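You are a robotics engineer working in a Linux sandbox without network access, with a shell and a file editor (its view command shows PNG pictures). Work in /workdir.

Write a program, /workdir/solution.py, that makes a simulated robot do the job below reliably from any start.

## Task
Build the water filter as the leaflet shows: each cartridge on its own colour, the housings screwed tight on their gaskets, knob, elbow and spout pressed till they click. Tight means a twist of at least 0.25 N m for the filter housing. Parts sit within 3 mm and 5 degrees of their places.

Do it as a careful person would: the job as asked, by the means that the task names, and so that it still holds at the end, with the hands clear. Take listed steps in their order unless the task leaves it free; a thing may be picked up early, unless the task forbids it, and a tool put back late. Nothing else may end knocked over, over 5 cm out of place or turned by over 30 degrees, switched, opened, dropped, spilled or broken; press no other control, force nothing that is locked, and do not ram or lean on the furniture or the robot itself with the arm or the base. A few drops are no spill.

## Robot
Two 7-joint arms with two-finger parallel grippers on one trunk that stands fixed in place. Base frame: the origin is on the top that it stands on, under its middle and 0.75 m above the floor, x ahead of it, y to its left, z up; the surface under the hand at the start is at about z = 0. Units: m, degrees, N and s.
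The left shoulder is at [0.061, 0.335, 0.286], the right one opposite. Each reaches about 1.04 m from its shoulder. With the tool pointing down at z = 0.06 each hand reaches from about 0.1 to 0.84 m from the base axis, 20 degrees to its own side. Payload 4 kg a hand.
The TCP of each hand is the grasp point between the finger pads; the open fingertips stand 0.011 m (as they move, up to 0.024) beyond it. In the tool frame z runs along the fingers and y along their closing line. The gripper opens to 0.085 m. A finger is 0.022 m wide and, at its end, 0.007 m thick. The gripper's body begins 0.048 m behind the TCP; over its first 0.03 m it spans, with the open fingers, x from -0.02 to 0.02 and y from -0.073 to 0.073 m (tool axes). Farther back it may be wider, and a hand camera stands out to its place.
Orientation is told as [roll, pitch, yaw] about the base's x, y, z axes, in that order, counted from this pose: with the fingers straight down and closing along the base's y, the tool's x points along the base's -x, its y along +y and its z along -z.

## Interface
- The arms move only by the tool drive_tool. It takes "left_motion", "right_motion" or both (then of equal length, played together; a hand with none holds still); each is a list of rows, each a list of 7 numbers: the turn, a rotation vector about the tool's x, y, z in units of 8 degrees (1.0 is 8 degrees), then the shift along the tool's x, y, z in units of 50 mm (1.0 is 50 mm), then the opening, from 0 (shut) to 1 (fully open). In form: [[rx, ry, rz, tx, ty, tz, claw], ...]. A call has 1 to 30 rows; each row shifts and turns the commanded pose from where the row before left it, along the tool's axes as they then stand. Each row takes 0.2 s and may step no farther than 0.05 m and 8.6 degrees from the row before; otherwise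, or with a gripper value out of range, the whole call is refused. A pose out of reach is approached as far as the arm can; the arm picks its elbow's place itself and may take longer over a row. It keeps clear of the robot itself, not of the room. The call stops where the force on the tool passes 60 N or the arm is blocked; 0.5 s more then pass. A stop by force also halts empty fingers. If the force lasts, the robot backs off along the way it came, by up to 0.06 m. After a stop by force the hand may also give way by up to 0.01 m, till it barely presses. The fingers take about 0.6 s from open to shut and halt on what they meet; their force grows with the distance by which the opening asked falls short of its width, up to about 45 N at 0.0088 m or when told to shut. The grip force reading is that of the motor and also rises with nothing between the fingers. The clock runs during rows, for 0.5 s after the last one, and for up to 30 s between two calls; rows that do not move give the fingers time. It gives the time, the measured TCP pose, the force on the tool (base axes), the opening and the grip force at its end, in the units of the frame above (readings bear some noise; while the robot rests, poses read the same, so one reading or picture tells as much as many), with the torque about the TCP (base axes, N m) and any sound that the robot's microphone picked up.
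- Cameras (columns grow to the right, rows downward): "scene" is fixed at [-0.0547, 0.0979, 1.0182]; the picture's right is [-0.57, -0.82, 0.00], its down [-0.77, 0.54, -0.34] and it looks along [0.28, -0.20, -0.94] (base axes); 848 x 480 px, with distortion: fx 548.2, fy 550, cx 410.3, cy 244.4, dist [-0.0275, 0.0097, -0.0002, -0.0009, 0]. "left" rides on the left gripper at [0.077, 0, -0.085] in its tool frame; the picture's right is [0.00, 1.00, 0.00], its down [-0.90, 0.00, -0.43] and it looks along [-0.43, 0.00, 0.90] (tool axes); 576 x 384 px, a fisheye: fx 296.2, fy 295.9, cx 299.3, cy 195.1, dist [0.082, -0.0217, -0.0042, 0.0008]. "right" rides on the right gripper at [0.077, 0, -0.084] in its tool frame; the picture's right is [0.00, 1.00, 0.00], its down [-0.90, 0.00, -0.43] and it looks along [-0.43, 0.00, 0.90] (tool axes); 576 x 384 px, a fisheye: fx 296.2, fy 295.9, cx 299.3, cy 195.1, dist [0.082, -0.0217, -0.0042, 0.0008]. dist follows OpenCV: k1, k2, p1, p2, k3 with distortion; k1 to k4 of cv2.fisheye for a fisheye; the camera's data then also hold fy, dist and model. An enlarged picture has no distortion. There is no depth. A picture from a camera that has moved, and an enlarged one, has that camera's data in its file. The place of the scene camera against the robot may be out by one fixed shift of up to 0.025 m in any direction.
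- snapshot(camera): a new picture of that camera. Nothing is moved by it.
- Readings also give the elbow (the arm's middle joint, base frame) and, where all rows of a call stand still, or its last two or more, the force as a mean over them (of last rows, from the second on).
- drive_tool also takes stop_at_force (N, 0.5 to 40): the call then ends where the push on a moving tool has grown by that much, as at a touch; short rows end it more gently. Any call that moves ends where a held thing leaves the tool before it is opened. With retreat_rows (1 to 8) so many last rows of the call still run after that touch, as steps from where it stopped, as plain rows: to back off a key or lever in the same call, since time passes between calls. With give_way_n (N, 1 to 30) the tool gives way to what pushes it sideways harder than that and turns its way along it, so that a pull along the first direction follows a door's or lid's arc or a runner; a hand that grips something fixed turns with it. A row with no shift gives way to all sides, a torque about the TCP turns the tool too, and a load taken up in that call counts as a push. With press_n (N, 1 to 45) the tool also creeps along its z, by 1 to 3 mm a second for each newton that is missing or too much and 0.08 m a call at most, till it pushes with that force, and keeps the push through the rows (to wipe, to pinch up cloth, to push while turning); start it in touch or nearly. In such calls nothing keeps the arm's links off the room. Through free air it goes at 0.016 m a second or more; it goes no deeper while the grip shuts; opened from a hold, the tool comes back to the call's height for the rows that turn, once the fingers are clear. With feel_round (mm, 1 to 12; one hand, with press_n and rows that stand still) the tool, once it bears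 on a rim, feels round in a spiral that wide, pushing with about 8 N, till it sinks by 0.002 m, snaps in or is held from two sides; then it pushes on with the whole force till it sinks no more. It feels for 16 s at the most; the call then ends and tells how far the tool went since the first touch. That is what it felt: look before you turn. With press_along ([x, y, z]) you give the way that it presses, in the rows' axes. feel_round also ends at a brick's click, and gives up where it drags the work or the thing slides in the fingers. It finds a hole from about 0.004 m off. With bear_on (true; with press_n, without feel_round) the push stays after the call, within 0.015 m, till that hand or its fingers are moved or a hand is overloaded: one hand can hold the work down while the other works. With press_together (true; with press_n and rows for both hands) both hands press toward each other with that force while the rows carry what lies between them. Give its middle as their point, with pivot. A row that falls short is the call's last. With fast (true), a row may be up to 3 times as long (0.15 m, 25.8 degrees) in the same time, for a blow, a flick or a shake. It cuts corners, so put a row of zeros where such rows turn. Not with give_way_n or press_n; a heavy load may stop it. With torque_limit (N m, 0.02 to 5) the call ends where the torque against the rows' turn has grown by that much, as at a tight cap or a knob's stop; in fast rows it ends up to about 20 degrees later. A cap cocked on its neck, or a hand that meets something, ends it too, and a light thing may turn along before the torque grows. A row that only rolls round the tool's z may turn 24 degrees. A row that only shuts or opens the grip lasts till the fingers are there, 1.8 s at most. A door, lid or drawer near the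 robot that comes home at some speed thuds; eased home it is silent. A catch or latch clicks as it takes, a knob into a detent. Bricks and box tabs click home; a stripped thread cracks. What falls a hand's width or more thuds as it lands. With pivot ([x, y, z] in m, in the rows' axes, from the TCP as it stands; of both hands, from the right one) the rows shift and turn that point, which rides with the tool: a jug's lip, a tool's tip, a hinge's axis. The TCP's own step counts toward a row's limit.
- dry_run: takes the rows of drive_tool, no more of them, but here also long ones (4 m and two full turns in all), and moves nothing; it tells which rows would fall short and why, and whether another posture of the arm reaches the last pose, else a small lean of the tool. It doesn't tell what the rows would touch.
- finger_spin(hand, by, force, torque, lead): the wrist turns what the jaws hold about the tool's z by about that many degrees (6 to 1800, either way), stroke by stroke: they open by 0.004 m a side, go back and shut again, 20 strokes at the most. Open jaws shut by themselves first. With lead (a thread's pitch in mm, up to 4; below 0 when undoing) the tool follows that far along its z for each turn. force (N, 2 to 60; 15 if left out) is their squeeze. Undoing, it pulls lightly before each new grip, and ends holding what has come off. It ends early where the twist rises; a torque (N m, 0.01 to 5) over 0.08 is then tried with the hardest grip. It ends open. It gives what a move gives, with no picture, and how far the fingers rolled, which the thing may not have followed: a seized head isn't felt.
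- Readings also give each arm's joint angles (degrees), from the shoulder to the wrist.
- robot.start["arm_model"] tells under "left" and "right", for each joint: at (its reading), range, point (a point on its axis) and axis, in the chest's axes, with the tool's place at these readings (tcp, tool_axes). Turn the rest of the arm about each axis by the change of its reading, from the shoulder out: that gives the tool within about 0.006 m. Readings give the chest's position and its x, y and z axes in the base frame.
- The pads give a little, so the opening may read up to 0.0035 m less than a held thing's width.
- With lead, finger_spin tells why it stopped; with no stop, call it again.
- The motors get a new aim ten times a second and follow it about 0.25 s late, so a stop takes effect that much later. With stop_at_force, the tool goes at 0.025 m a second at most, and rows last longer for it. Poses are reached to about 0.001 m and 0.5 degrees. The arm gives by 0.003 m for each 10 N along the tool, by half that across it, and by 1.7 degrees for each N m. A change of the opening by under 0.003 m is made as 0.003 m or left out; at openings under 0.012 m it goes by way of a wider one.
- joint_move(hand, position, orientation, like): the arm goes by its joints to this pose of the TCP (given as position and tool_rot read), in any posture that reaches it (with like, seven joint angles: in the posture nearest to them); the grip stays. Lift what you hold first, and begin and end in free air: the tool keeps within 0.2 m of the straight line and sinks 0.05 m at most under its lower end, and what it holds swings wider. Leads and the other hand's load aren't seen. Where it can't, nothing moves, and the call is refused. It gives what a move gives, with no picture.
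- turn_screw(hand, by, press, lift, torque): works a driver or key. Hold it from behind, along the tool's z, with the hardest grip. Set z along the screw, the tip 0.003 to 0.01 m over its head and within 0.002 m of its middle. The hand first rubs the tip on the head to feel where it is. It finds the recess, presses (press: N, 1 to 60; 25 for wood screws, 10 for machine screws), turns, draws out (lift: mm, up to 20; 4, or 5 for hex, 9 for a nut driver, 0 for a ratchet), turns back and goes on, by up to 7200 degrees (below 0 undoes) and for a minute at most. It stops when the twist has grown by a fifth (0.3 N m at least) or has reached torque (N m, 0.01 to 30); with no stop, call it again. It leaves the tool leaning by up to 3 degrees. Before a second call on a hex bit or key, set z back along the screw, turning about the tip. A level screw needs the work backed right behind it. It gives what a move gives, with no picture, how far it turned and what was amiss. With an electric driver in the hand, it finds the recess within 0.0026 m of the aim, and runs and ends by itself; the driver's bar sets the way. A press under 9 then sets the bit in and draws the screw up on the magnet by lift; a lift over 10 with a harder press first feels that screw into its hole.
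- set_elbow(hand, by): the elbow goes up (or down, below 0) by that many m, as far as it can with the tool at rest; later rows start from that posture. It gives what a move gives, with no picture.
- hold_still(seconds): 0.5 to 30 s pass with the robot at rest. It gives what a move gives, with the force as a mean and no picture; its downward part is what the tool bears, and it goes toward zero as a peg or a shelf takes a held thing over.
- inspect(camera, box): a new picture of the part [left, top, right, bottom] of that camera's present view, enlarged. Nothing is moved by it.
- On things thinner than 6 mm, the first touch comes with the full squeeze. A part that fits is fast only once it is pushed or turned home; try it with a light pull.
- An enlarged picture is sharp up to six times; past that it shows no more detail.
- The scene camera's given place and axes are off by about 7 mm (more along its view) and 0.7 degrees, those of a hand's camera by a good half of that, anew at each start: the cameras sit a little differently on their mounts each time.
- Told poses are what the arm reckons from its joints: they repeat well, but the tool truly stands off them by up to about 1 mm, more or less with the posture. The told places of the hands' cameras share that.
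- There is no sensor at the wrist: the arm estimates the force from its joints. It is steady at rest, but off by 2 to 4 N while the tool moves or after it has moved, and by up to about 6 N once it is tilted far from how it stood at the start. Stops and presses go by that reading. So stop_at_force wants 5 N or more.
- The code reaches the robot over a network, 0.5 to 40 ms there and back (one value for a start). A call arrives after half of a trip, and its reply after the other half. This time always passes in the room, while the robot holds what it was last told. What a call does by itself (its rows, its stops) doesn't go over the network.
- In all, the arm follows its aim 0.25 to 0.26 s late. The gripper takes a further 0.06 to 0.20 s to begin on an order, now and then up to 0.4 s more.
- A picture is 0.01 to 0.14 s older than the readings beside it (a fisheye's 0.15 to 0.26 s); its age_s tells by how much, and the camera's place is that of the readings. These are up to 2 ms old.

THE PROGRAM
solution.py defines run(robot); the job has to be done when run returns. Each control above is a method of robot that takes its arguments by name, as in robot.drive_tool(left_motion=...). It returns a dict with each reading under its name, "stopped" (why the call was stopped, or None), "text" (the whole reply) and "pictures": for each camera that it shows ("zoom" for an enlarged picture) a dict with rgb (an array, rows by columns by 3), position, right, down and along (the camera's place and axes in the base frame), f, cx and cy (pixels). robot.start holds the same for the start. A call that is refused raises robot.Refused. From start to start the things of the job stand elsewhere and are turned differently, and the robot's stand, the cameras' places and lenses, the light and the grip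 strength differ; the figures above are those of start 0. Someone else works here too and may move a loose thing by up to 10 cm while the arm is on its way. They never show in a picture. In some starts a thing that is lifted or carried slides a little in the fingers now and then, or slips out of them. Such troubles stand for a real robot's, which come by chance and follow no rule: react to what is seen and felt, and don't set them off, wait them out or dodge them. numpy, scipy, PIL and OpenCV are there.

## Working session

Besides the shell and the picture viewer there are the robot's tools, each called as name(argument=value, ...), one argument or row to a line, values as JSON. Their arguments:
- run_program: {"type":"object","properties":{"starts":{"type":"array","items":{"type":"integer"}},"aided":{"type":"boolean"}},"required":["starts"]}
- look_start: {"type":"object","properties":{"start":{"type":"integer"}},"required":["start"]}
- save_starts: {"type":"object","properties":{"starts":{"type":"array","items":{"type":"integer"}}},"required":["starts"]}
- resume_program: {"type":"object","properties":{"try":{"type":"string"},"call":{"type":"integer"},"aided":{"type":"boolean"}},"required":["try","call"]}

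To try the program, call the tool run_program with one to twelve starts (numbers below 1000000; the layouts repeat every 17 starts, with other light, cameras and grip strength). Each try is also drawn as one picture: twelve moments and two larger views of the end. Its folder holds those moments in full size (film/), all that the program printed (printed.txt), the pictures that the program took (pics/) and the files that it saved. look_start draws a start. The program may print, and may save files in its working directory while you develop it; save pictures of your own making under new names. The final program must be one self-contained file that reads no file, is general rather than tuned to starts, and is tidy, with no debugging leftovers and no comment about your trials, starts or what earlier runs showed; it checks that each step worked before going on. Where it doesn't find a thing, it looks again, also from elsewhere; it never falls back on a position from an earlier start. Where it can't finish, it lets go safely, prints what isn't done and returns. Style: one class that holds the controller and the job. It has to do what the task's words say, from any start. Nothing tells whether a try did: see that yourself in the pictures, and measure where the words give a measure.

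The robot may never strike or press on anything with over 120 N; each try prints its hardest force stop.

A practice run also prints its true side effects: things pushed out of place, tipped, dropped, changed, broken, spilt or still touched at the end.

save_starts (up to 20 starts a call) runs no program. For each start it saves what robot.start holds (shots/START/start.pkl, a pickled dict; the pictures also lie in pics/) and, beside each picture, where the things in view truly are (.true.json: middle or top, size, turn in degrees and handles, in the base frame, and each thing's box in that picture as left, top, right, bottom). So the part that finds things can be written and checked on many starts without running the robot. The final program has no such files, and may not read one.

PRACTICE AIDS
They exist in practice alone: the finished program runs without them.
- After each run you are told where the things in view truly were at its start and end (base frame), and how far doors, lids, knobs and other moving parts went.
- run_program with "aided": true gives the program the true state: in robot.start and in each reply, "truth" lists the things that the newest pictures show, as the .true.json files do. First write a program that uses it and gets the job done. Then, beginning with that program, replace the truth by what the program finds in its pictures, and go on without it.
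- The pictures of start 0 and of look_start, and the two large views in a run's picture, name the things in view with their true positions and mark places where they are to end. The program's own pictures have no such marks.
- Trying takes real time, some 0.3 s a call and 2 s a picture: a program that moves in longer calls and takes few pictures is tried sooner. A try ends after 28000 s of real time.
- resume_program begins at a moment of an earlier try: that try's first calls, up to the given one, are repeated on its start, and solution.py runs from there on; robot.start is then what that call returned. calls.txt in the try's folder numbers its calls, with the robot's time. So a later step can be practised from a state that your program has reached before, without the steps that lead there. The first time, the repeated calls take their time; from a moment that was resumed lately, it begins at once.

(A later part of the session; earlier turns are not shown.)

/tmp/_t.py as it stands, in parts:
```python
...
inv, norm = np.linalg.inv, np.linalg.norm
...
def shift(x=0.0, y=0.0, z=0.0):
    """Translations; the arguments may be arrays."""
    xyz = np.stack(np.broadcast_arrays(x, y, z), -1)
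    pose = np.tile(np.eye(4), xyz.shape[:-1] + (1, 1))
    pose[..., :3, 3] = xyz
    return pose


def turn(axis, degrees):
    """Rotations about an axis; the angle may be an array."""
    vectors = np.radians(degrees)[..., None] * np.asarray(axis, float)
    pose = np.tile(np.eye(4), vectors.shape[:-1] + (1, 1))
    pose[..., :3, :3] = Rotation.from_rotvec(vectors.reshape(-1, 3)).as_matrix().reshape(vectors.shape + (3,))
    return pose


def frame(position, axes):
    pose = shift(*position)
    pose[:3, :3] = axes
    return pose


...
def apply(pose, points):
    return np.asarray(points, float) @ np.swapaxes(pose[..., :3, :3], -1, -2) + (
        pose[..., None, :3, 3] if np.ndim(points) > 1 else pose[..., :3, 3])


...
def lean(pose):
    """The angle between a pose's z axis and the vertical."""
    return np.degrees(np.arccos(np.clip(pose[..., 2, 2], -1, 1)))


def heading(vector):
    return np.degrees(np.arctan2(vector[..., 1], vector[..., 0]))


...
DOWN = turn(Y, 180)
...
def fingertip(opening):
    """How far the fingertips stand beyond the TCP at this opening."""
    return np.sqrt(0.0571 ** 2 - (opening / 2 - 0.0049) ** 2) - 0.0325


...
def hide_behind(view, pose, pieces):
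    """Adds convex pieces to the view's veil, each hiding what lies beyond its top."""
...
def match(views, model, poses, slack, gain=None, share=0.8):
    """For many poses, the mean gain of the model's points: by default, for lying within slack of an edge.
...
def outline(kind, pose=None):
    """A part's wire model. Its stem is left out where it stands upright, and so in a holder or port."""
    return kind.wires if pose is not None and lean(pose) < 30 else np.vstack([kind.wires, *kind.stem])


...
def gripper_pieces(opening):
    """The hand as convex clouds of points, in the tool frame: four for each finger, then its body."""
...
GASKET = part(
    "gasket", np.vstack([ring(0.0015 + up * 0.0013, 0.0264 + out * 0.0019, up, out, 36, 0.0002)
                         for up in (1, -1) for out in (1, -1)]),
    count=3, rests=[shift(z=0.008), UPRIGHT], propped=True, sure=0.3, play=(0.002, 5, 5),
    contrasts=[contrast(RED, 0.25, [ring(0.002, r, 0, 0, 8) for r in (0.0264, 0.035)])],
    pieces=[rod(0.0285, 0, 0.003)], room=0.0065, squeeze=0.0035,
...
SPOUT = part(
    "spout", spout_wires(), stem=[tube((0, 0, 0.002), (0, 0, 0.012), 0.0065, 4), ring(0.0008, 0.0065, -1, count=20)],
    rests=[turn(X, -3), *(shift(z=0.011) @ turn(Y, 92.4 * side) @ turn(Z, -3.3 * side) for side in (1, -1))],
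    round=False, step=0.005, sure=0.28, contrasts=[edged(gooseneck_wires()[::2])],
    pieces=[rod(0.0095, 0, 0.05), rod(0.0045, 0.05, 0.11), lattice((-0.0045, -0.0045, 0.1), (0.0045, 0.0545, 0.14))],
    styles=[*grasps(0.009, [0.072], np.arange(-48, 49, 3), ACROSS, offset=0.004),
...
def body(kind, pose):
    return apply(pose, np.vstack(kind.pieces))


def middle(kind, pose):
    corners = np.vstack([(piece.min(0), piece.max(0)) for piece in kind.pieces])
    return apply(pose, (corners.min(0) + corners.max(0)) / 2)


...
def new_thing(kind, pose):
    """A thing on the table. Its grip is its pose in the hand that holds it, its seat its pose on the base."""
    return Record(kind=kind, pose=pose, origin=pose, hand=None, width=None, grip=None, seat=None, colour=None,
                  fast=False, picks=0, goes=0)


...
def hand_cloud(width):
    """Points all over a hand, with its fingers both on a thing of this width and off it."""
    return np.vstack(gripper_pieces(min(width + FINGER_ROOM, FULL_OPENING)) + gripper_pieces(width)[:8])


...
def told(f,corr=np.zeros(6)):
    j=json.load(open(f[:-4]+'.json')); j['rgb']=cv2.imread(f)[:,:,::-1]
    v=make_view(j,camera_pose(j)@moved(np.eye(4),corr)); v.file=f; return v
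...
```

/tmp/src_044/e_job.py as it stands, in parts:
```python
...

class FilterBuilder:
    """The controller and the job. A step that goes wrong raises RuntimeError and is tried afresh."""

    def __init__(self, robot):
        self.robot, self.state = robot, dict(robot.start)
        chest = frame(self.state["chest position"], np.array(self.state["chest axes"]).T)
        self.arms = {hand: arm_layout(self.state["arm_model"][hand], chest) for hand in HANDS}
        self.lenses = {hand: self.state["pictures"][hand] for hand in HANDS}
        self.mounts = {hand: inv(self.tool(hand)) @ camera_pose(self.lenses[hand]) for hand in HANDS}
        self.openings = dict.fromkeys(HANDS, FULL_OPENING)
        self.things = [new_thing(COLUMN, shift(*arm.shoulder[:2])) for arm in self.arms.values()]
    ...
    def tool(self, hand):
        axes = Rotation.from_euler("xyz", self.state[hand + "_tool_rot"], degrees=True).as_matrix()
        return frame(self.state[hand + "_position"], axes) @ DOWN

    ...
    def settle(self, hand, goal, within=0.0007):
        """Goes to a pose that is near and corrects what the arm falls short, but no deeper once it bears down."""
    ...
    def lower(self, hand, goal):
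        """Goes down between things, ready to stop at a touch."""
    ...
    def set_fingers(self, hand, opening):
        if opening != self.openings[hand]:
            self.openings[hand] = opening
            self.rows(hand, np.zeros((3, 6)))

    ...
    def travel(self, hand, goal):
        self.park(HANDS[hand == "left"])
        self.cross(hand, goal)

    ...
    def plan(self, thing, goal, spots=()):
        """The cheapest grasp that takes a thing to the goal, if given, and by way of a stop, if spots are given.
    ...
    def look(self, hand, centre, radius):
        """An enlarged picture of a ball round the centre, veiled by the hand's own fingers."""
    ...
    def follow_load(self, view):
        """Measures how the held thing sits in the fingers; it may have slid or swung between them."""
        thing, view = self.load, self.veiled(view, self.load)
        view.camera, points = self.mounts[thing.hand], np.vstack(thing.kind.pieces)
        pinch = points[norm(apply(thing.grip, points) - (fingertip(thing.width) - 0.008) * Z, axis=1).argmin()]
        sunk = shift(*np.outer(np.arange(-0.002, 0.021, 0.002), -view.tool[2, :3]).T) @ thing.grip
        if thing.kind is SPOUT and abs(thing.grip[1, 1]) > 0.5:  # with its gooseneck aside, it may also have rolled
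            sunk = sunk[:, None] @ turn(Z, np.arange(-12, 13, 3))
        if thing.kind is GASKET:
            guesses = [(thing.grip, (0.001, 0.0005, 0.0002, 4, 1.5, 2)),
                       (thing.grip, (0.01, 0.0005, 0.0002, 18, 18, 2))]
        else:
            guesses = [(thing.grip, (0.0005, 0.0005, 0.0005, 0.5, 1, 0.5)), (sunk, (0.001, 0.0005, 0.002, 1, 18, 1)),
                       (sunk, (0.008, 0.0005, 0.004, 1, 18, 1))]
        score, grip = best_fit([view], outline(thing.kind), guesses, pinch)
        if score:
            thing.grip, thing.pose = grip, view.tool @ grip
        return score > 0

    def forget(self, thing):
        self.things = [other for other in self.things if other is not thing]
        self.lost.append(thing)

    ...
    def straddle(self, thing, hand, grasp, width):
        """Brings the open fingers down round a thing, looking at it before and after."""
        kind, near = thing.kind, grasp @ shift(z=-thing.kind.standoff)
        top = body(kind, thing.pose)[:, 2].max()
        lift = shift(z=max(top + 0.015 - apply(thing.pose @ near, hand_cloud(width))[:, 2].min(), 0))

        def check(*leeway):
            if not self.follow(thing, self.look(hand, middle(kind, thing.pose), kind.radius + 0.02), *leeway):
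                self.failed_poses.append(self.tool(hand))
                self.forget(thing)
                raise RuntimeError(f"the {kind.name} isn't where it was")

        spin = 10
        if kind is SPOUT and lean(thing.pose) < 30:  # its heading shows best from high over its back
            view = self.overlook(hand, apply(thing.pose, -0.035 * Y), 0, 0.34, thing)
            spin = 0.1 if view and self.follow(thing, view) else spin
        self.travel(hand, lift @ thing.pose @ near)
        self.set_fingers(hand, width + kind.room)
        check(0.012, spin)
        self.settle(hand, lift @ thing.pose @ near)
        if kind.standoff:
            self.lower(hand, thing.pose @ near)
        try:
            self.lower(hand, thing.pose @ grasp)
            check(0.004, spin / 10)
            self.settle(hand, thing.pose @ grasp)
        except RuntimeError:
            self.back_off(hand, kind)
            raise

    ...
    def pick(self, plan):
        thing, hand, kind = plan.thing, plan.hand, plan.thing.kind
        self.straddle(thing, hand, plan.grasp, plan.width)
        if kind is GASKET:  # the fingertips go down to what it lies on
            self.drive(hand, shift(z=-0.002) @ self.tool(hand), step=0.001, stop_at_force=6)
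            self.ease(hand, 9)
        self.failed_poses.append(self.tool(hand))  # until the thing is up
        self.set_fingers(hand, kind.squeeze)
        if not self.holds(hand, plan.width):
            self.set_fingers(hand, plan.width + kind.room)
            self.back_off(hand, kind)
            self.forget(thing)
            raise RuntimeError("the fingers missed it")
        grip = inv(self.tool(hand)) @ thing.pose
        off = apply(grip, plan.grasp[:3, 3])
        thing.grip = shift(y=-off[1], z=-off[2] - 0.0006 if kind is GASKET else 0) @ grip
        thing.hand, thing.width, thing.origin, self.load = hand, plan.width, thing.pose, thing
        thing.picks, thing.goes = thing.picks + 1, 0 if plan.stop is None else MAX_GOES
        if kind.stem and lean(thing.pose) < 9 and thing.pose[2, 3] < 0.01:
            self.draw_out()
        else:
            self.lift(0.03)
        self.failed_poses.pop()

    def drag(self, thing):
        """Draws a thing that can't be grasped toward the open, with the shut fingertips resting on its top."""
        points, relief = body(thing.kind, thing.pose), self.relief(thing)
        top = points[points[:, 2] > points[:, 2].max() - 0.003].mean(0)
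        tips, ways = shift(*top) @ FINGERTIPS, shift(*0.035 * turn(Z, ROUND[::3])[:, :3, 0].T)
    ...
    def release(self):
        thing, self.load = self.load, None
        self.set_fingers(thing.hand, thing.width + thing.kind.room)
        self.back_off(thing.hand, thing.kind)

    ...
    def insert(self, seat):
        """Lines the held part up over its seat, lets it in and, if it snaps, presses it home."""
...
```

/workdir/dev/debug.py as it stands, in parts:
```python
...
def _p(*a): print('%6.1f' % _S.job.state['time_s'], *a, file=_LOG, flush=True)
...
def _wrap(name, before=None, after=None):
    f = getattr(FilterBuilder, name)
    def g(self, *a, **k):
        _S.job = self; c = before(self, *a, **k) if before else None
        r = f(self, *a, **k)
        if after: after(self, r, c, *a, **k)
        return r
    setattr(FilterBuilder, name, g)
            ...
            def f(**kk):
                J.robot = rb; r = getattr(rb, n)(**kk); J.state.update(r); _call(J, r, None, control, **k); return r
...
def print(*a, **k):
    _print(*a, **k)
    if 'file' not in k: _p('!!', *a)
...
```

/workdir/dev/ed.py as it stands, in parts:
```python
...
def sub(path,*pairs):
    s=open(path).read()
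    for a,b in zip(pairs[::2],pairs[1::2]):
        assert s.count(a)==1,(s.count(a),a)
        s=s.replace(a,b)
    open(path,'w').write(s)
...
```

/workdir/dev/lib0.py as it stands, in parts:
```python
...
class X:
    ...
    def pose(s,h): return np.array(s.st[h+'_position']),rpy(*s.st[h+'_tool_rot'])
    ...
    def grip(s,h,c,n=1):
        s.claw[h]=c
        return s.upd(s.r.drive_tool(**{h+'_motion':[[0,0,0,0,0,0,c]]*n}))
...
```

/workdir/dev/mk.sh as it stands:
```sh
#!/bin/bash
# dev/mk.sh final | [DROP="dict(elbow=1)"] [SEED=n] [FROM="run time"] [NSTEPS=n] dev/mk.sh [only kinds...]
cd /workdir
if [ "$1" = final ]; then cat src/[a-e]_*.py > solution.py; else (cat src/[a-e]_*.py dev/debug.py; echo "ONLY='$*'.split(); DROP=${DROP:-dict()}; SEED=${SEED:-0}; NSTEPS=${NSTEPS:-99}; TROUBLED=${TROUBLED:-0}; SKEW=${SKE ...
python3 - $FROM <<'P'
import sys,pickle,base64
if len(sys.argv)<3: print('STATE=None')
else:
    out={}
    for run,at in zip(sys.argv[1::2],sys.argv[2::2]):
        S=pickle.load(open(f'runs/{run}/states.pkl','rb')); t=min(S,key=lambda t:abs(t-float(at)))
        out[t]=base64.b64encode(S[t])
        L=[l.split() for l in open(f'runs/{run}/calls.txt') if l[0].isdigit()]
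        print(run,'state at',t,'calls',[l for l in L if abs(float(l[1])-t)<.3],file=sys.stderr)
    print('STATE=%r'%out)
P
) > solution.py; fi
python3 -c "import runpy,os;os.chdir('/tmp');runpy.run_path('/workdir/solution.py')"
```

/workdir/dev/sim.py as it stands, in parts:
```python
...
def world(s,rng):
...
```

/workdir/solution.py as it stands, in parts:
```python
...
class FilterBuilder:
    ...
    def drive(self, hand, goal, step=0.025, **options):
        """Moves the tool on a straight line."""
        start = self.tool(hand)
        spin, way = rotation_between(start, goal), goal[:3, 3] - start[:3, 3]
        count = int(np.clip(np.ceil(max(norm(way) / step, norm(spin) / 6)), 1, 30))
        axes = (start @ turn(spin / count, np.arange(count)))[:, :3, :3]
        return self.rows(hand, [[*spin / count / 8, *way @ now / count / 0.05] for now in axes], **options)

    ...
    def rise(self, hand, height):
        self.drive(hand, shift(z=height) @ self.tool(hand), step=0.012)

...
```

```bash
cd /workdir; cat > /tmp/e2.py <<'E'
import sys; sys.path.insert(0,'/workdir/dev')
from ed import sub
sub('src/e_job.py', '''        if thing.kind is SPOUT and abs(thing.grip[1, 1]) > 0.5:  # with its gooseneck aside, it may also have rolled
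            sunk = sunk[:, None] @ turn(Z, np.arange(-12, 13, 3))
''', '')
sub('src/e_job.py', '''                       (sunk, (0.008, 0.0005, 0.004, 1, 18, 1))]
''', '''                       (sunk, (0.008, 0.0005, 0.004, 1, 18, 1))]
        if thing.kind is SPOUT and abs(thing.grip[1, 1]) > 0.5:  # with its gooseneck aside, it may also have rolled
            guesses.append((sunk[:, None] @ turn(Z, np.arange(-12, 13, 3)), guesses[1][1]))
''')
E
cat > /tmp/a7b.py <<'E'
M=frame((0.077,0,-0.0845),np.array([[0,1,0],[-0.9032,0,-0.4292],[-0.4292,0,0.9032]]).T)
def V(run,n,w,dy):
    v=told(f'/workdir/runs/{run}/pics/{n:03d}_zoom.png'); 
    v.tool=v.camera@inv(M); v.camera=v.tool@shift(y=dy)@M; hide_behind(v,v.tool,gripper_pieces(w)); return v
run='044_start127'
p=shift(0.3067,-0.5508,0.004)@turn(Z,-179.1)@SPOUT.rests[0]
g=inv(V(run,749,.025,0).tool)@p
J=world(0,np.random.default_rng(0)); J.things=[]
for dy in (0.0025,0.0033,0.004):
  for dx,dz in ((0,0),(0.001,0.001),(-0.001,0.001),(0.001,-0.001),(0.002,0.0)):
    J.mounts['right']=shift(y=dy)@M
    t=new_thing(SPOUT,p); t.hand='right'; t.width=.009; t.grip=shift(x=dx,z=dz)@g; J.load=t; out=[]
    for n in (757,760):
        v=V(run,n,.009,dy); g0=t.grip; ok=J.follow_load(v); d=inv(g0)@t.grip
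        out.append('%s %.2f %s %s'%(ok,match([v],outline(SPOUT),v.tool@t.grip,0.001,share=.3)[0],(d[:3,3]*1e3).round(1),Rotation.from_matrix(d[:3,:3]).as_rotvec(degrees=True).round(1)))
    print(dy,dx,dz,*out)
E
cat dev/sim.py /tmp/a7b.py > /tmp/a7.py; dev/r.sh /tmp/a7.py; python3 /tmp/e2.py; echo; dev/r.sh /tmp/a7.py
```

```text
0.0025 0 0 False 0.00 [-0.  0.  0.] [ 0. -0. -0.] False -0.05 [-0.  0.  0.] [ 0. -0. -0.]
0.0025 0.001 0.001 False -0.00 [0. 0. 0.] [ 0. -0. -0.] False -0.05 [0. 0. 0.] [ 0. -0. -0.]
0.0025 -0.001 0.001 False 0.05 [ 0.  0. -0.] [ 0. -0. -0.] False 0.01 [ 0.  0. -0.] [ 0. -0. -0.]
0.0025 0.001 -0.001 False -0.03 [0. 0. 0.] [ 0. -0. -0.] False -0.07 [0. 0. 0.] [ 0. -0. -0.]
0.0025 0.002 0.0 False -0.02 [0. 0. 0.] [ 0. -0. -0.] False -0.07 [0. 0. 0.] [ 0. -0. -0.]
0.0033 0 0 False 0.15 [-0.  0.  0.] [ 0. -0. -0.] True 0.35 [3.6 1.1 3.8] [ 0.2 -2.2 -0.2]
0.0033 0.001 0.001 False 0.12 [0. 0. 0.] [ 0. -0. -0.] True 0.28 [4.  1.1 5.9] [ 0.4 -1.5 -0.1]
0.0033 -0.001 0.001 False 0.12 [ 0.  0. -0.] [ 0. -0. -0.] True 0.33 [4.7 1.3 3.7] [ 0.3 -2.6 -0.2]
0.0033 0.001 -0.001 False 0.11 [0. 0. 0.] [ 0. -0. -0.] True 0.34 [2.5 1.1 3.7] [ 0.2 -2.4 -0.2]
0.0033 0.002 0.0 False 0.08 [0. 0. 0.] [ 0. -0. -0.] True 0.35 [2.  1.1 4.9] [ 0.2 -2.5 -0.2]
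0.004 0 0 True 0.30 [4.  1.  4.4] [  0.3  -2.  -12.2] True 0.34 [ 0.4 -0.5  0. ] [-0.3 -0.3  0. ]
0.004 0.001 0.001 True 0.29 [4.  1.  6.1] [  0.4  -1.8 -12.2] True 0.32 [0.3 0.1 0. ] [ 0.1 -0.2 -0. ]
0.004 -0.001 0.001 True 0.32 [3.5 0.9 2.9] [  0.4  -2.2 -12.2] True 0.37 [ 0.7 -0.3  0.3] [-0.1 -0.6  0. ]
0.004 0.001 -0.001 True 0.30 [2.5 1.  4.4] [  0.3  -1.  -12.2] True 0.33 [ 0.7 -0.5  0.1] [-0.2 -0.5  0. ]
0.004 0.002 0.0 False 0.14 [0. 0. 0.] [ 0. -0. -0.] True 0.35 [2.5 0.3 5.5] [ 0.1 -1.8 -6.1]

0.0025 0 0 False 0.00 [-0.  0.  0.] [ 0. -0. -0.] False -0.05 [-0.  0.  0.] [ 0. -0. -0.]
0.0025 0.001 0.001 False -0.00 [0. 0. 0.] [ 0. -0. -0.] False -0.05 [0. 0. 0.] [ 0. -0. -0.]
0.0025 -0.001 0.001 False 0.05 [ 0.  0. -0.] [ 0. -0. -0.] False 0.01 [ 0.  0. -0.] [ 0. -0. -0.]
0.0025 0.001 -0.001 False -0.03 [0. 0. 0.] [ 0. -0. -0.] False -0.07 [0. 0. 0.] [ 0. -0. -0.]
0.0025 0.002 0.0 False -0.02 [0. 0. 0.] [ 0. -0. -0.] False -0.07 [0. 0. 0.] [ 0. -0. -0.]
0.0033 0 0 False 0.15 [-0.  0.  0.] [ 0. -0. -0.] True 0.34 [3.6 1.2 3.8] [ 0.3 -2.1 -0.2]
0.0033 0.001 0.001 False 0.12 [0. 0. 0.] [ 0. -0. -0.] True 0.35 [3.4 1.1 5.1] [ 0.2 -2.6 -0.2]
0.0033 -0.001 0.001 False 0.12 [ 0.  0. -0.] [ 0. -0. -0.] True 0.33 [4.7 1.2 3.7] [ 0.3 -2.6 -0.2]
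0.0033 0.001 -0.001 False 0.11 [0. 0. 0.] [ 0. -0. -0.] True 0.34 [2.5 1.1 3.9] [ 0.2 -1.7 -0.2]
0.0033 0.002 0.0 False 0.08 [0. 0. 0.] [ 0. -0. -0.] True 0.34 [2.2 1.1 5.1] [ 0.2 -2.4 -0.2]
0.004 0 0 True 0.29 [3.9 1.  4.4] [  0.4  -2.  -12.2] True 0.34 [ 0.5 -0.5  0.1] [-0.3 -0.4  0. ]
0.004 0.001 0.001 False 0.10 [0. 0. 0.] [ 0. -0. -0.] True 0.34 [3.6 0.5 5.3] [ 0.2 -2.4 -0.1]
0.004 -0.001 0.001 True 0.31 [3.6 0.9 2.9] [  0.4  -2.2 -12.2] True 0.37 [ 0.7 -0.3  0.3] [-0.2 -0.6  0. ]
0.004 0.001 -0.001 True 0.31 [2.7 1.  4.5] [  0.3  -1.2 -12.2] True 0.31 [0.4 0.2 0.2] [ 0.1 -0.3 -0. ]
0.004 0.002 0.0 False 0.14 [0. 0. 0.] [ 0. -0. -0.] True 0.35 [2.2 0.4 5.1] [ 0.2 -2.3 -0.1]
```

```bash
cd /workdir; cat > /tmp/e3.py <<'E'
import sys; sys.path.insert(0,'/workdir/dev')
from ed import sub
sub('src/e_job.py', '''        if thing.kind is SPOUT and abs(thing.grip[1, 1]) > 0.5:  # with its gooseneck aside, it may also have rolled
''', '''        if thing.kind is SPOUT and lean(thing.origin) > 45:  # if it was lying, its gooseneck may have rolled it round
''')
sub('src/e_job.py', '''        top = body(kind, thing.pose)[:, 2].max()
        lift = shift(z=max(top + 0.015 - apply(thing.pose @ near, hand_cloud(width))[:, 2].min(), 0))
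''', '''        top = body(kind, thing.pose)[:, 2].max()
        lift = shift(z=max(top + 0.015 - apply(grasping(thing, near), hand_cloud(width))[:, 2].min(), 0))
''')
sub('src/e_job.py', '''        self.travel(hand, lift @ thing.pose @ near)
        self.set_fingers(hand, width + kind.room)
        check(0.012, spin)
        self.settle(hand, lift @ thing.pose @ near)
        if kind.standoff:
            self.lower(hand, thing.pose @ near)
        try:
            self.lower(hand, thing.pose @ grasp)
            check(0.004, spin / 10)
            self.settle(hand, thing.pose @ grasp)
''', '''        self.travel(hand, lift @ grasping(thing, near))
        self.set_fingers(hand, width + kind.room)
        check(0.012, spin)
        self.settle(hand, lift @ grasping(thing, near))
        if kind.standoff:
            self.lower(hand, grasping(thing, near))
        try:
            self.lower(hand, grasping(thing, grasp))
            check(0.004, spin / 10)
            self.settle(hand, grasping(thing, grasp))
''')
sub('src/e_job.py', '''        grip = inv(self.tool(hand)) @ thing.pose
        off =''', '''        unsure = aslant(thing)
        grip = inv(plan.grasp) if unsure else inv(self.tool(hand)) @ thing.pose
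        off =''')
sub('src/e_job.py', '''            self.lift(0.03)
        self.failed_poses.pop()
''', '''            self.lift(0.03)
        if unsure and not self.follow_load(self.look(hand, middle(kind, thing.pose), kind.radius + 0.02)):
            self.forget(thing)
            self.release()
            raise RuntimeError("it didn't come up with the fingers")
        self.failed_poses.pop()
''')
sub('src/e_job.py', '''

class FilterBuilder:''', '''

def aslant(thing):
    """Whether it is a gasket that lies with one side on something low, such as a rail of its rack."""
    return thing.kind is GASKET and lean(thing.pose) > 4 and thing.pose[2, 3] < 0.02


def grasping(thing, grasp):
    """The tool pose of a grasp. At a gasket that lies aslant it is upright, or one fingertip would land too soon."""
    if not aslant(thing):
        return thing.pose @ grasp
    tip = thing.pose @ grasp @ shift(z=fingertip(0))
    return shift(*tip[:3, 3]) @ turn(Z, heading(-tip[:, 0])) @ DOWN @ shift(z=-fingertip(0))


class FilterBuilder:''')
E
python3 /tmp/e3.py; awk 'length>120' src/*.py; grep -n "def lean" -A4 src/*.py; grep -n "def heading" -A4 src/*.py; grep -n "def fingertip" -A4 src/*.py; sed -n 22,200p dev/debug.py | cut -c1-260
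```

```text
src/a_geom.py:64:def lean(pose):
src/a_geom.py-65-    """The angle between a pose's z axis and the vertical."""
src/a_geom.py-66-    return np.degrees(np.arccos(np.clip(pose[..., 2, 2], -1, 1)))
src/a_geom.py-67-
src/a_geom.py-68-
--
src/b_wire.py:292:def leaning(views, kind, pose, strictness):
src/b_wire.py-293-    """The score and pose of a fallen part: as given, or leaning on something if it shows clearly better so."""
src/b_wire.py-294-    score, tilted = best_fit(views, outline(kind, pose), [(pose, (0.004, 0.004, 0.003, 25, 25, 10))])
src/b_wire.py-295-    ways = [(0, pose), (0.03, tilted)] if score else [(0, pose)]
src/b_wire.py-296-    return ranked((likeness(views, kind, way, strictness) - handicap, way) for handicap, way in ways)[0]
src/a_geom.py:69:def heading(vector):
src/a_geom.py-70-    return np.degrees(np.arctan2(vector[..., 1], vector[..., 0]))
src/a_geom.py-71-
src/a_geom.py-72-
src/a_geom.py-73-def raised(pose, level):
src/a_geom.py:149:def fingertip(opening):
src/a_geom.py-150-    """How far the fingertips stand beyond the TCP at this opening."""
src/a_geom.py-151-    return np.sqrt(0.0571 ** 2 - (opening / 2 - 0.0049) ** 2) - 0.0325
src/a_geom.py-152-
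src/a_geom.py-153-
    f = getattr(FilterBuilder, name)
    def g(self, *a, **k):
        _S.job = self; c = before(self, *a, **k) if before else None
        r = f(self, *a, **k)
        if after: after(self, r, c, *a, **k)
        return r
    setattr(FilterBuilder, name, g)
def _call(J, r, c, control, **k):
    st = J.state; h = k.get('hand') or ('left' if 'left_motion' in k else 'right' if 'right_motion' in k else None)
    if not h: return
    ex = [l[:260] for l in st['text'].split('\n') if not l.startswith(('left', 'right', 'time_s', 'chest', 'stops so', 'stopped in'))]
    o = {a: b for a, b in k.items() if a in ('stop_at_force', 'press_n', 'feel_round')}
    _p('      .', control[0], h[0], len(k.get(h + '_motion', [])), (np.array(st[h + '_position']) * 1e3).round(1).tolist(), 'F', st[h + '_contact_force'], 'T', st[h + '_ft_torque'][2], 'w', st[h + '_gripper_width'], 'q', [round(st[h + '_joint angles'][i]) for 
_oc = FilterBuilder.call
def _nc(J, control, **k):
    _S.job = J; rb = J.robot
    class P:
        Refused = rb.Refused
        def __getattr__(s, n):
            def f(**kk):
                J.robot = rb; r = getattr(rb, n)(**kk); J.state.update(r); _call(J, r, None, control, **k); return r
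            return f
    J.robot = P()
    try: return _oc(J, control, **k)
    finally: J.robot = rb
FilterBuilder.call = _nc
def _look(J, r, c, *a, **k): _S.pics += 1; r.pic = _S.pics
_wrap('look', after=_look)
def _nm(t): _S.name = t.kind.name; return t
_wrap('follow', lambda J, t, *a: _nm(t).pose, lambda J, r, c, t, *a: _p('   follow', t.kind.name, _S.last, r, 'd', _ps(frame(middle(t.kind, t.pose) - middle(t.kind, c), t.pose[:3, :3] @ c[:3, :3].T))))
_wrap('follow_load', lambda J, v: _nm(J.load).grip, lambda J, r, c, v: _p('   load', _S.last, r, 'd', _ps(frame(J.load.grip[:3, 3] - c[:3, 3], J.load.grip[:3, :3] @ c[:3, :3].T))))
_wrap('examine', lambda J, t, *a: _nm(t), after=lambda J, r, c, t, h, seat, *a: _p('   examine', _S.last, _ps(J.offset(t, seat)), 'lean %.1f' % lean(J.offset(t, seat)), t.fast))
_wrap('settle', after=lambda J, r, c, h, g, w=.0007: w < .001 and _p('      . settled', _ps(inv(g) @ J.tool(h))))
_wrap('note', after=lambda J, t, c, k, p, v: _p('  found', k.name, middle(k, p), 'lean %d' % lean(p), '%.2f' % likeness([J.veiled(v, t)], k, p), t.colour if k is CARTRIDGE else '', 'pic', v.pic))
_wrap('locate', lambda J, t, *a: _nm(t).pose, lambda J, r, c, t, *a: _p('   locate', _S.last, any(t is o for o in J.things), middle(t.kind, t.pose), 'lean %.0f' % lean(t.pose), 'd', _ps(frame(middle(t.kind, t.pose) - middle(t.kind, c), t.pose[:3, :3] @ c[:3, :
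_wrap('forget', lambda J, t: _p('   forget', t.kind.name, middle(t.kind, t.pose)))
_wrap('bare_spots', after=lambda J, r, c: _p('   bare spots', np.round(r, 2).tolist()))
_wrap('calibrate', lambda J, h: J.mounts[h], lambda J, r, c, h: _p('calibrated', h, _ps(inv(c) @ J.mounts[h]), 'base', _ps(J.base.pose), np.round(np.float64(J.neck_colours), 2).tolist()))
_wrap('choose', after=lambda J, r, *a: _p('  plan', r.thing.kind.name, r.hand, 'cost %.1f tilt %d w %.3f' % (r.cost, 180 - lean(r.thing.pose @ r.grasp), r.width), middle(r.thing.kind, r.thing.pose), 'lean %d' % lean(r.thing.pose), '' if r.stop is None else 'vi
_wrap('install', lambda J, k, s: _p('INSTALL', k.name))
for _n in ('drag', 'draw_out', 'insert', 'screw', 'push_home', 'strip_down', 'find_base', 'set_down'): _wrap(_n, lambda J, *a, _n=_n, **k: _p('  ' + _n))
_wrap('press', after=lambda J, r, *a: _p('   press', r))
_print = print
def print(*a, **k):
    _print(*a, **k)
    if 'file' not in k: _p('!!', *a)
_KINDS = {**{k.name: k for k in PARTS}, 'holder': HOLDERS['spout'], 'holder2': HOLDERS['elbow'], 'tray': TRAY}
class _Pick(_pk.Pickler):
    def persistent_id(s, o): return next((n for n, k in [*_KINDS.items(), *enumerate([*NECKS, INLET, STEM, OUTLET])] if k is o), None) if isinstance(o, (Record, np.ndarray)) else None
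    def reducer_override(s, o): return NotImplemented
class _Unp(_pk.Unpickler):
    def persistent_load(s, n): return _KINDS[n] if isinstance(n, str) else [*NECKS, INLET, STEM, OUTLET][n]
def _dump(J, *a):
    import io
    d = {k: v for k, v in vars(J).items() if k not in ('robot', 'troubles', 'install', 'attempt', 'prepare')}
    d['state'] = {k: v for k, v in J.state.items() if k != 'pictures'}; d['lenses'] = {h: {**l, 'rgb': np.zeros(l['rgb'].shape[:2], bool)} for h, l in J.lenses.items()}
    con = [(t, t.kind) for t in J.things if t is J.base]
    for t, k in con: t.kind = Record(**{**vars(k), 'contrasts': len(k.contrasts)})
    b = io.BytesIO(); _Pick(b).dump(d)
    for t, k in con: t.kind = k
    _S.states[J.state['time_s']] = _zl.compress(b.getvalue())
def _limit(J, *a):
    if DROP and J.state['time_s'] > _S.t0 + 700: raise TimeoutError
_S.states = {}; _wrap('attempt', _dump); _wrap('attempt', _limit); _wrap('recover', _limit)
_wrap('detect', lambda J, v: len(J.loose(TRAY)), lambda J, r, c, v: len(J.loose(TRAY)) > c and _p('  tray', _ps(J.loose(TRAY)[-1].pose)))
def _drop(J):
    t = J.load; _S.drop = None; _p('** DROP', t.kind.name, middle(t.kind, t.pose)); J.set_fingers(t.hand, t.width + max(t.kind.room, .012))
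    J.forget(t); J.release(); raise RuntimeError('dropped')
def _picked(J, r, c, plan):
    t = plan.thing; _S.drop = None
    if SKEW and not t.kind.round: t.grip = t.grip @ turn(Z, SKEW)
    if not getattr(t, 'dropped', 0) and _S.dropped.count(len(J.steps)) < 1 and _S.rng.random() < DROP.get(t.kind.name, 0):
        _S.drop = _S.rng.choice(['top', 'top', 'top', 'lift', 'mid', 'mid', 'mid', 'hover']); _S.dropped.append(len(J.steps))
    if _S.drop == 'lift': J.rise(t.hand, .03); _drop(J)
_S.drop = None; _S.dropped = []; _wrap('pick', after=_picked)
_sw = FilterBuilder.swing
def _swing(J, hand, a, b):
    if _S.drop == 'top' and J.load and J.load.hand == hand: _drop(J)
    if _S.drop == 'mid' and J.load and J.load.hand == hand:
        _S.drop = None; _sw(J, hand, a, a + (b - a) * _S.rng.uniform(.03, 1)); _drop(J)
    _sw(J, hand, a, b)
FilterBuilder.swing = _swing
_wrap('lower', lambda J, *a: J.load and _S.drop == 'hover' and _drop(J), lambda J, *a: J.load and _S.drop == 'low' and _drop(J))
def run(robot):
    if STATE:
        import io
        J = _S.job = FilterBuilder.__new__(FilterBuilder); vars(J).update(_Unp(io.BytesIO(_zl.decompress(_b64.b64decode(STATE[min(STATE, key=lambda t: abs(t - robot.start['time_s']))])))).load())
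        [vars(t).setdefault('picks', 0) for t in J.things + J.lost]; J.robot, J.troubles = robot, (RuntimeError, robot.Refused); J.prepare = lambda h: None; J.base.kind.contrasts = BASE.contrasts[:J.base.kind.contrasts]
        _p('resumed', robot.start.get('time_s')); J.steps = J.steps[:NSTEPS]; n0 = len(J.steps); globals()['leaflet_steps'] = lambda b: J.steps
        if TROUBLED: J.attempt = lambda k, s, t: FilterBuilder.attempt(J, k, s, t or (len(J.steps) == n0))
    else: J = _S.job = FilterBuilder(robot)
    _S.rng = np.random.default_rng(int(abs(sum(J.state['left_joint angles']) + 7 * sum(J.state['right_position'])) * 1e4) + SEED)
    inst = J.install
    def install(k, s):
        if ONLY and k.name not in ONLY: return
        _S.t0 = J.state['time_s']
        try: inst(k, s)
        except (RuntimeError, TimeoutError) as e:
            if not DROP: raise
            print('FAILED', e); J.withdraw(); _S.t0 = 1e9
            for q in PARTS: q.count -= J.missing(q)
    J.install = install
    try: J.build()
    except Exception: _p(_tb.format_exc()); _print('crashed')
    _p('END cpu %d' % _tm.process_time())
    _pk.dump(_S.fits, open('fits.pkl', 'wb')); _pk.dump(_S.states, open('states.pkl', 'wb'))
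```

```bash
cd /workdir; dev/mk.sh gasket; cat >> solution.py <<'E'
def _displace(J, r, c, plan):
    t = plan.thing
    if t.kind is GASKET and _S.moves.count(len(J.steps)) < 2 and not c:
        _S.moves.append(len(J.steps)); a = _S.rng.uniform(0, 360); d = _S.rng.uniform(.021, .032)
        way = turn(Z, a)[:3, 0] * d
        J.drive(t.hand, shift(*way) @ J.tool(t.hand)); J.drive(t.hand, shift(z=0.018 - t.pose[2, 3]) @ J.tool(t.hand), step=.005, stop_at_force=8)
        _p('** MOVED', a, d); J.forget(t); J.release(); J.rise(t.hand, .03); raise RuntimeError('moved')
_S.moves = []; _wrap('pick', lambda J, plan: (_p('** aslant', aslant(plan.thing), lean(plan.thing.pose)), aslant(plan.thing))[1], _displace)
FilterBuilder.prepare = lambda J, h, f=FilterBuilder.prepare: f(J, h) if h == 'left' else None
E
python3 -c "import runpy,os;os.chdir('/tmp');runpy.run_path('/workdir/solution.py')"
```

```text
(no output)
```

```bash
cd /workdir; sed -i '$ d' solution.py; tail -2 solution.py | cut -c1-100; python3 -c "import runpy,os;os.chdir('/tmp');runpy.run_path('/workdir/solution.py')"
```

```text
        _p('** MOVED', a, d); J.forget(t); J.release(); J.rise(t.hand, .03); raise RuntimeError('mov
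_S.moves = []; _wrap('pick', lambda J, plan: (_p('** aslant', aslant(plan.thing), lean(plan.thing.po
```

run_program(
  starts=[122,120,129,121],
  aided=true,
)

```text
start 122: the program ran to its end; ended at 1368 s after 739 calls; force stops 0; side effects: none; picture: runs/045_start122/film.png
truly, at the start (base frame, m): water filter base middle [0.369, -0.139, 0.028], turned -36.0 degrees; housing gasket middle [0.347, 0.071, 0.014], turned 0.0 degrees; sediment cartridge middle [0.247, 0.155, 0.047], turned 0.0 degrees; housing gasket middle [0.347, 0.155, 0.014], turned 0.0 degrees; carbon cartridge middle [0.247, 0.239, 0.047], turned 0.0 degrees; housing gasket middle [0.347, 0.239, 0.014], turned 0.0 degrees; mineral cartridge middle [0.247, 0.071, 0.047], turned 0.0 degrees; filter housing middle [0.253, -0.369, 0.054], turned 180.0 degrees; filter housing middle [0.161, -0.473, 0.028], turned 92.0 degrees; filter housing middle [0.253, -0.541, 0.054], turned 180.0 degrees; swivel spout middle [0.355, -0.536, 0.073], turned -180.0 degrees; inlet elbow middle [0.355, -0.439, 0.023], turned 180.0 degrees; tap knob middle [0.355, -0.365, 0.015], turned 180.0 degrees; water filter leaflet middle [0.632, -0.132, 0.133], turned -90.0 degrees; spray bottle trigger middle [0.5, -0.799, 0.097], turned to -0.0 degrees (shut 0.0, open 20.0); filter housing tray middle [0.305, -0.455, 0.011], turned 180.0 degrees
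truly, at the end (base frame, m): water filter base middle [0.369, -0.139, 0.028], turned -36.0 degrees; housing gasket middle [0.423, -0.215, 0.032], turned -175.0 degrees; sediment cartridge middle [0.248, 0.153, 0.047], turned 0.0 degrees; housing gasket middle [0.28, -0.111, 0.032], turned 8.0 degrees; carbon cartridge middle [0.248, 0.237, 0.047], turned 0.0 degrees; housing gasket middle [0.351, -0.162, 0.032], turned -94.0 degrees; mineral cartridge middle [0.239, 0.07, 0.047], turned 3.0 degrees; filter housing middle [0.253, -0.369, 0.054], turned 180.0 degrees; filter housing middle [0.161, -0.473, 0.028], turned 92.0 degrees; filter housing middle [0.253, -0.541, 0.054], turned 180.0 degrees; swivel spout middle [0.355, -0.536, 0.073], turned -180.0 degrees; inlet elbow middle [0.355, -0.439, 0.023], turned 180.0 degrees; tap knob middle [0.355, -0.365, 0.015], turned 180.0 degrees
truly, parts that move: spray bottle trigger turns from 0 (shut) to 20 (open) degrees: -0 at the start, -0 to -0 on the way, -0 at the end
gasket: moved
gasket: moved
gasket: it slipped out of the fingers
gasket: the gasket doesn't show in the hand
gasket: the gasket doesn't show in the hand
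gasket: the gasket doesn't show in the hand
gasket: the left hand falls short
gasket: the right hand falls short
gasket: the right hand met something
gasket: the left hand met something
gasket: the right hand met something
gasket: the left hand met something
gasket: the right hand met something
gasket: the left hand met something
gasket: the right hand met something
gasket: the right hand met something
gasket: the gasket doesn't show in the hand
gasket: the gasket doesn't show in the hand
gasket: the gasket doesn't show in the hand
gasket: the left hand met something
gasket: the gasket doesn't show in the hand
gasket: the gasket doesn't show in the hand
gasket: the gasket doesn't show in the hand
gasket: moved
gasket: moved
gasket: the left hand met something
gasket: it slipped out of the fingers

start 120: the program ran to its end; ended at 566 s after 329 calls; force stops 0; side effects: none; picture: runs/045_start120/film.png
truly, at the start (base frame, m): water filter base middle [0.297, -0.208, 0.028], turned -160.0 degrees; housing gasket middle [0.287, 0.037, 0.014], turned -1.0 degrees; sediment cartridge middle [0.188, 0.122, 0.047], turned -1.0 degrees; housing gasket middle [0.288, 0.121, 0.014], turned -1.0 degrees; carbon cartridge middle [0.189, 0.206, 0.047], turned -1.0 degrees; housing gasket middle [0.289, 0.205, 0.014], turned -1.0 degrees; mineral cartridge middle [0.187, 0.038, 0.047], turned -1.0 degrees; filter housing middle [0.203, -0.419, 0.054], turned 180.0 degrees; filter housing middle [0.091, -0.475, 0.028], turned 105.0 degrees; filter housing middle [0.225, -0.504, 0.032], turned -120.0 degrees; swivel spout middle [0.305, -0.586, 0.073], turned -180.0 degrees; inlet elbow middle [0.305, -0.489, 0.023], turned 180.0 degrees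; tap knob middle [0.305, -0.415, 0.015], turned 180.0 degrees; water filter leaflet middle [0.576, -0.211, 0.133], turned -88.0 degrees; filter housing tray middle [0.255, -0.505, 0.011], turned 180.0 degrees; spray bottle trigger middle [0.45, -0.848, 0.097], turned to -0.0 degrees (shut 0.0, open 20.0)
truly, at the end (base frame, m): water filter base middle [0.297, -0.208, 0.028], turned -160.0 degrees; housing gasket middle [0.286, -0.182, 0.032], turned -65.0 degrees; sediment cartridge middle [0.193, 0.119, 0.047], turned 1.0 degrees; housing gasket middle [0.204, -0.21, 0.032], turned -13.0 degrees; carbon cartridge middle [0.191, 0.203, 0.047], turned 2.0 degrees; housing gasket middle [0.369, -0.152, 0.032], turned -71.0 degrees; mineral cartridge middle [0.191, 0.035, 0.047], turned 1.0 degrees; filter housing middle [0.203, -0.419, 0.054], turned 180.0 degrees; filter housing middle [0.091, -0.475, 0.028], turned 105.0 degrees; filter housing middle [0.225, -0.504, 0.032], turned -120.0 degrees; swivel spout middle [0.305, -0.586, 0.073], turned -180.0 degrees; inlet elbow middle [0.305, -0.489, 0.023], turned 180.0 degrees; tap knob middle [0.305, -0.415, 0.015], turned 180.0 degrees
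truly, parts that move: spray bottle trigger turns from 0 (shut) to 20 (open) degrees: -0 at the start, -0 to -0 on the way, -0 at the end
gasket: the fingers missed it
gasket: moved
gasket: moved
gasket: moved

start 129: the program ran to its end; ended at 431 s after 251 calls; force stops 0; side effects: none; picture: runs/045_start129/film.png
truly, at the start (base frame, m): water filter base middle [0.381, -0.163, 0.028], turned -94.0 degrees; housing gasket middle [0.347, 0.071, 0.014], turned 0.0 degrees; sediment cartridge middle [0.247, 0.155, 0.047], turned 0.0 degrees; housing gasket middle [0.347, 0.155, 0.014], turned 0.0 degrees; carbon cartridge middle [0.247, 0.239, 0.047], turned 0.0 degrees; housing gasket middle [0.347, 0.239, 0.014], turned 0.0 degrees; mineral cartridge middle [0.247, 0.071, 0.047], turned 0.0 degrees; filter housing middle [0.253, -0.369, 0.054], turned 180.0 degrees; filter housing middle [0.247, -0.478, 0.032], turned -73.0 degrees; filter housing middle [0.168, -0.605, 0.028], turned -85.0 degrees; swivel spout middle [0.355, -0.536, 0.073], turned -180.0 degrees; inlet elbow middle [0.355, -0.439, 0.023], turned 180.0 degrees; tap knob middle [0.355, -0.365, 0.015], turned 180.0 degrees; water filter leaflet middle [0.615, -0.141, 0.133], turned -94.0 degrees; spray bottle trigger middle [0.5, -0.798, 0.097], turned to -0.0 degrees (shut 0.0, open 20.0); filter housing tray middle [0.305, -0.455, 0.011], turned 180.0 degrees
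truly, at the end (base frame, m): water filter base middle [0.381, -0.163, 0.028], turned -94.0 degrees; housing gasket middle [0.358, -0.073, 0.032], turned -29.0 degrees; sediment cartridge middle [0.245, 0.156, 0.047], turned 1.0 degrees; housing gasket middle [0.352, -0.162, 0.032], turned 24.0 degrees; carbon cartridge middle [0.242, 0.24, 0.047], turned 1.0 degrees; housing gasket middle [0.346, -0.248, 0.032], turned -81.0 degrees; mineral cartridge middle [0.246, 0.072, 0.047], turned 0.0 degrees; filter housing middle [0.253, -0.369, 0.054], turned 180.0 degrees; filter housing middle [0.247, -0.478, 0.032], turned -73.0 degrees; filter housing middle [0.168, -0.605, 0.028], turned -85.0 degrees; swivel spout middle [0.355, -0.536, 0.073], turned -180.0 degrees; inlet elbow middle [0.355, -0.439, 0.023], turned 180.0 degrees; tap knob middle [0.355, -0.365, 0.015], turned 180.0 degrees
truly, parts that move: spray bottle trigger turns from 0 (shut) to 20 (open) degrees: -0 at the start, -0 to -0 on the way, -0 at the end
gasket: moved
gasket: moved
gasket: it didn't come up with the fingers

start 121: the program ran to its end; ended at 630 s after 367 calls; force stops 2, the hardest at 92 N; side effects: none; picture: runs/045_start121/film.png
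truly, at the start (base frame, m): water filter base middle [0.29, -0.193, 0.028], turned -99.0 degrees; housing gasket middle [0.297, 0.021, 0.014], turned 0.0 degrees; sediment cartridge middle [0.197, 0.105, 0.047], turned 0.0 degrees; housing gasket middle [0.297, 0.105, 0.014], turned 0.0 degrees; carbon cartridge middle [0.197, 0.189, 0.047], turned 0.0 degrees; housing gasket middle [0.297, 0.189, 0.014], turned 0.0 degrees; mineral cartridge middle [0.197, 0.021, 0.047], turned 0.0 degrees; filter housing middle [0.203, -0.419, 0.054], turned 180.0 degrees; filter housing middle [0.094, -0.554, 0.028], turned -148.0 degrees; filter housing middle [0.227, -0.595, 0.032], turned -142.0 degrees; swivel spout middle [0.305, -0.586, 0.073], turned -180.0 degrees; inlet elbow middle [0.305, -0.489, 0.023], turned 180.0 degrees; tap knob middle [0.305, -0.415, 0.015], turned 180.0 degrees; water filter leaflet middle [0.527, -0.113, 0.133], turned -100.0 degrees; filter housing tray middle [0.255, -0.505, 0.011], turned 180.0 degrees; spray bottle trigger middle [0.45, -0.848, 0.097], turned to -0.0 degrees (shut 0.0, open 20.0)
truly, at the end (base frame, m): water filter base middle [0.29, -0.193, 0.028], turned -99.0 degrees; housing gasket middle [0.263, -0.187, 0.032], turned -69.0 degrees; sediment cartridge middle [0.193, 0.111, 0.047], turned -2.0 degrees; housing gasket middle [0.277, -0.101, 0.032], turned 104.0 degrees; carbon cartridge middle [0.195, 0.195, 0.047], turned -1.0 degrees; housing gasket middle [0.247, -0.274, 0.032], turned 172.0 degrees; mineral cartridge middle [0.187, 0.028, 0.047], turned 2.0 degrees; filter housing middle [0.203, -0.419, 0.054], turned 180.0 degrees; filter housing middle [0.094, -0.554, 0.028], turned -148.0 degrees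; filter housing middle [0.227, -0.595, 0.032], turned -142.0 degrees; swivel spout middle [0.305, -0.586, 0.073], turned -180.0 degrees; inlet elbow middle [0.305, -0.489, 0.023], turned 180.0 degrees; tap knob middle [0.305, -0.415, 0.015], turned 180.0 degrees
truly, parts that move: spray bottle trigger turns from 0 (shut) to 20 (open) degrees: -0 at the start, -0 to -0 on the way, -0 at the end
gasket: moved
gasket: moved
gasket: it slipped out of the fingers
gasket: moved
```

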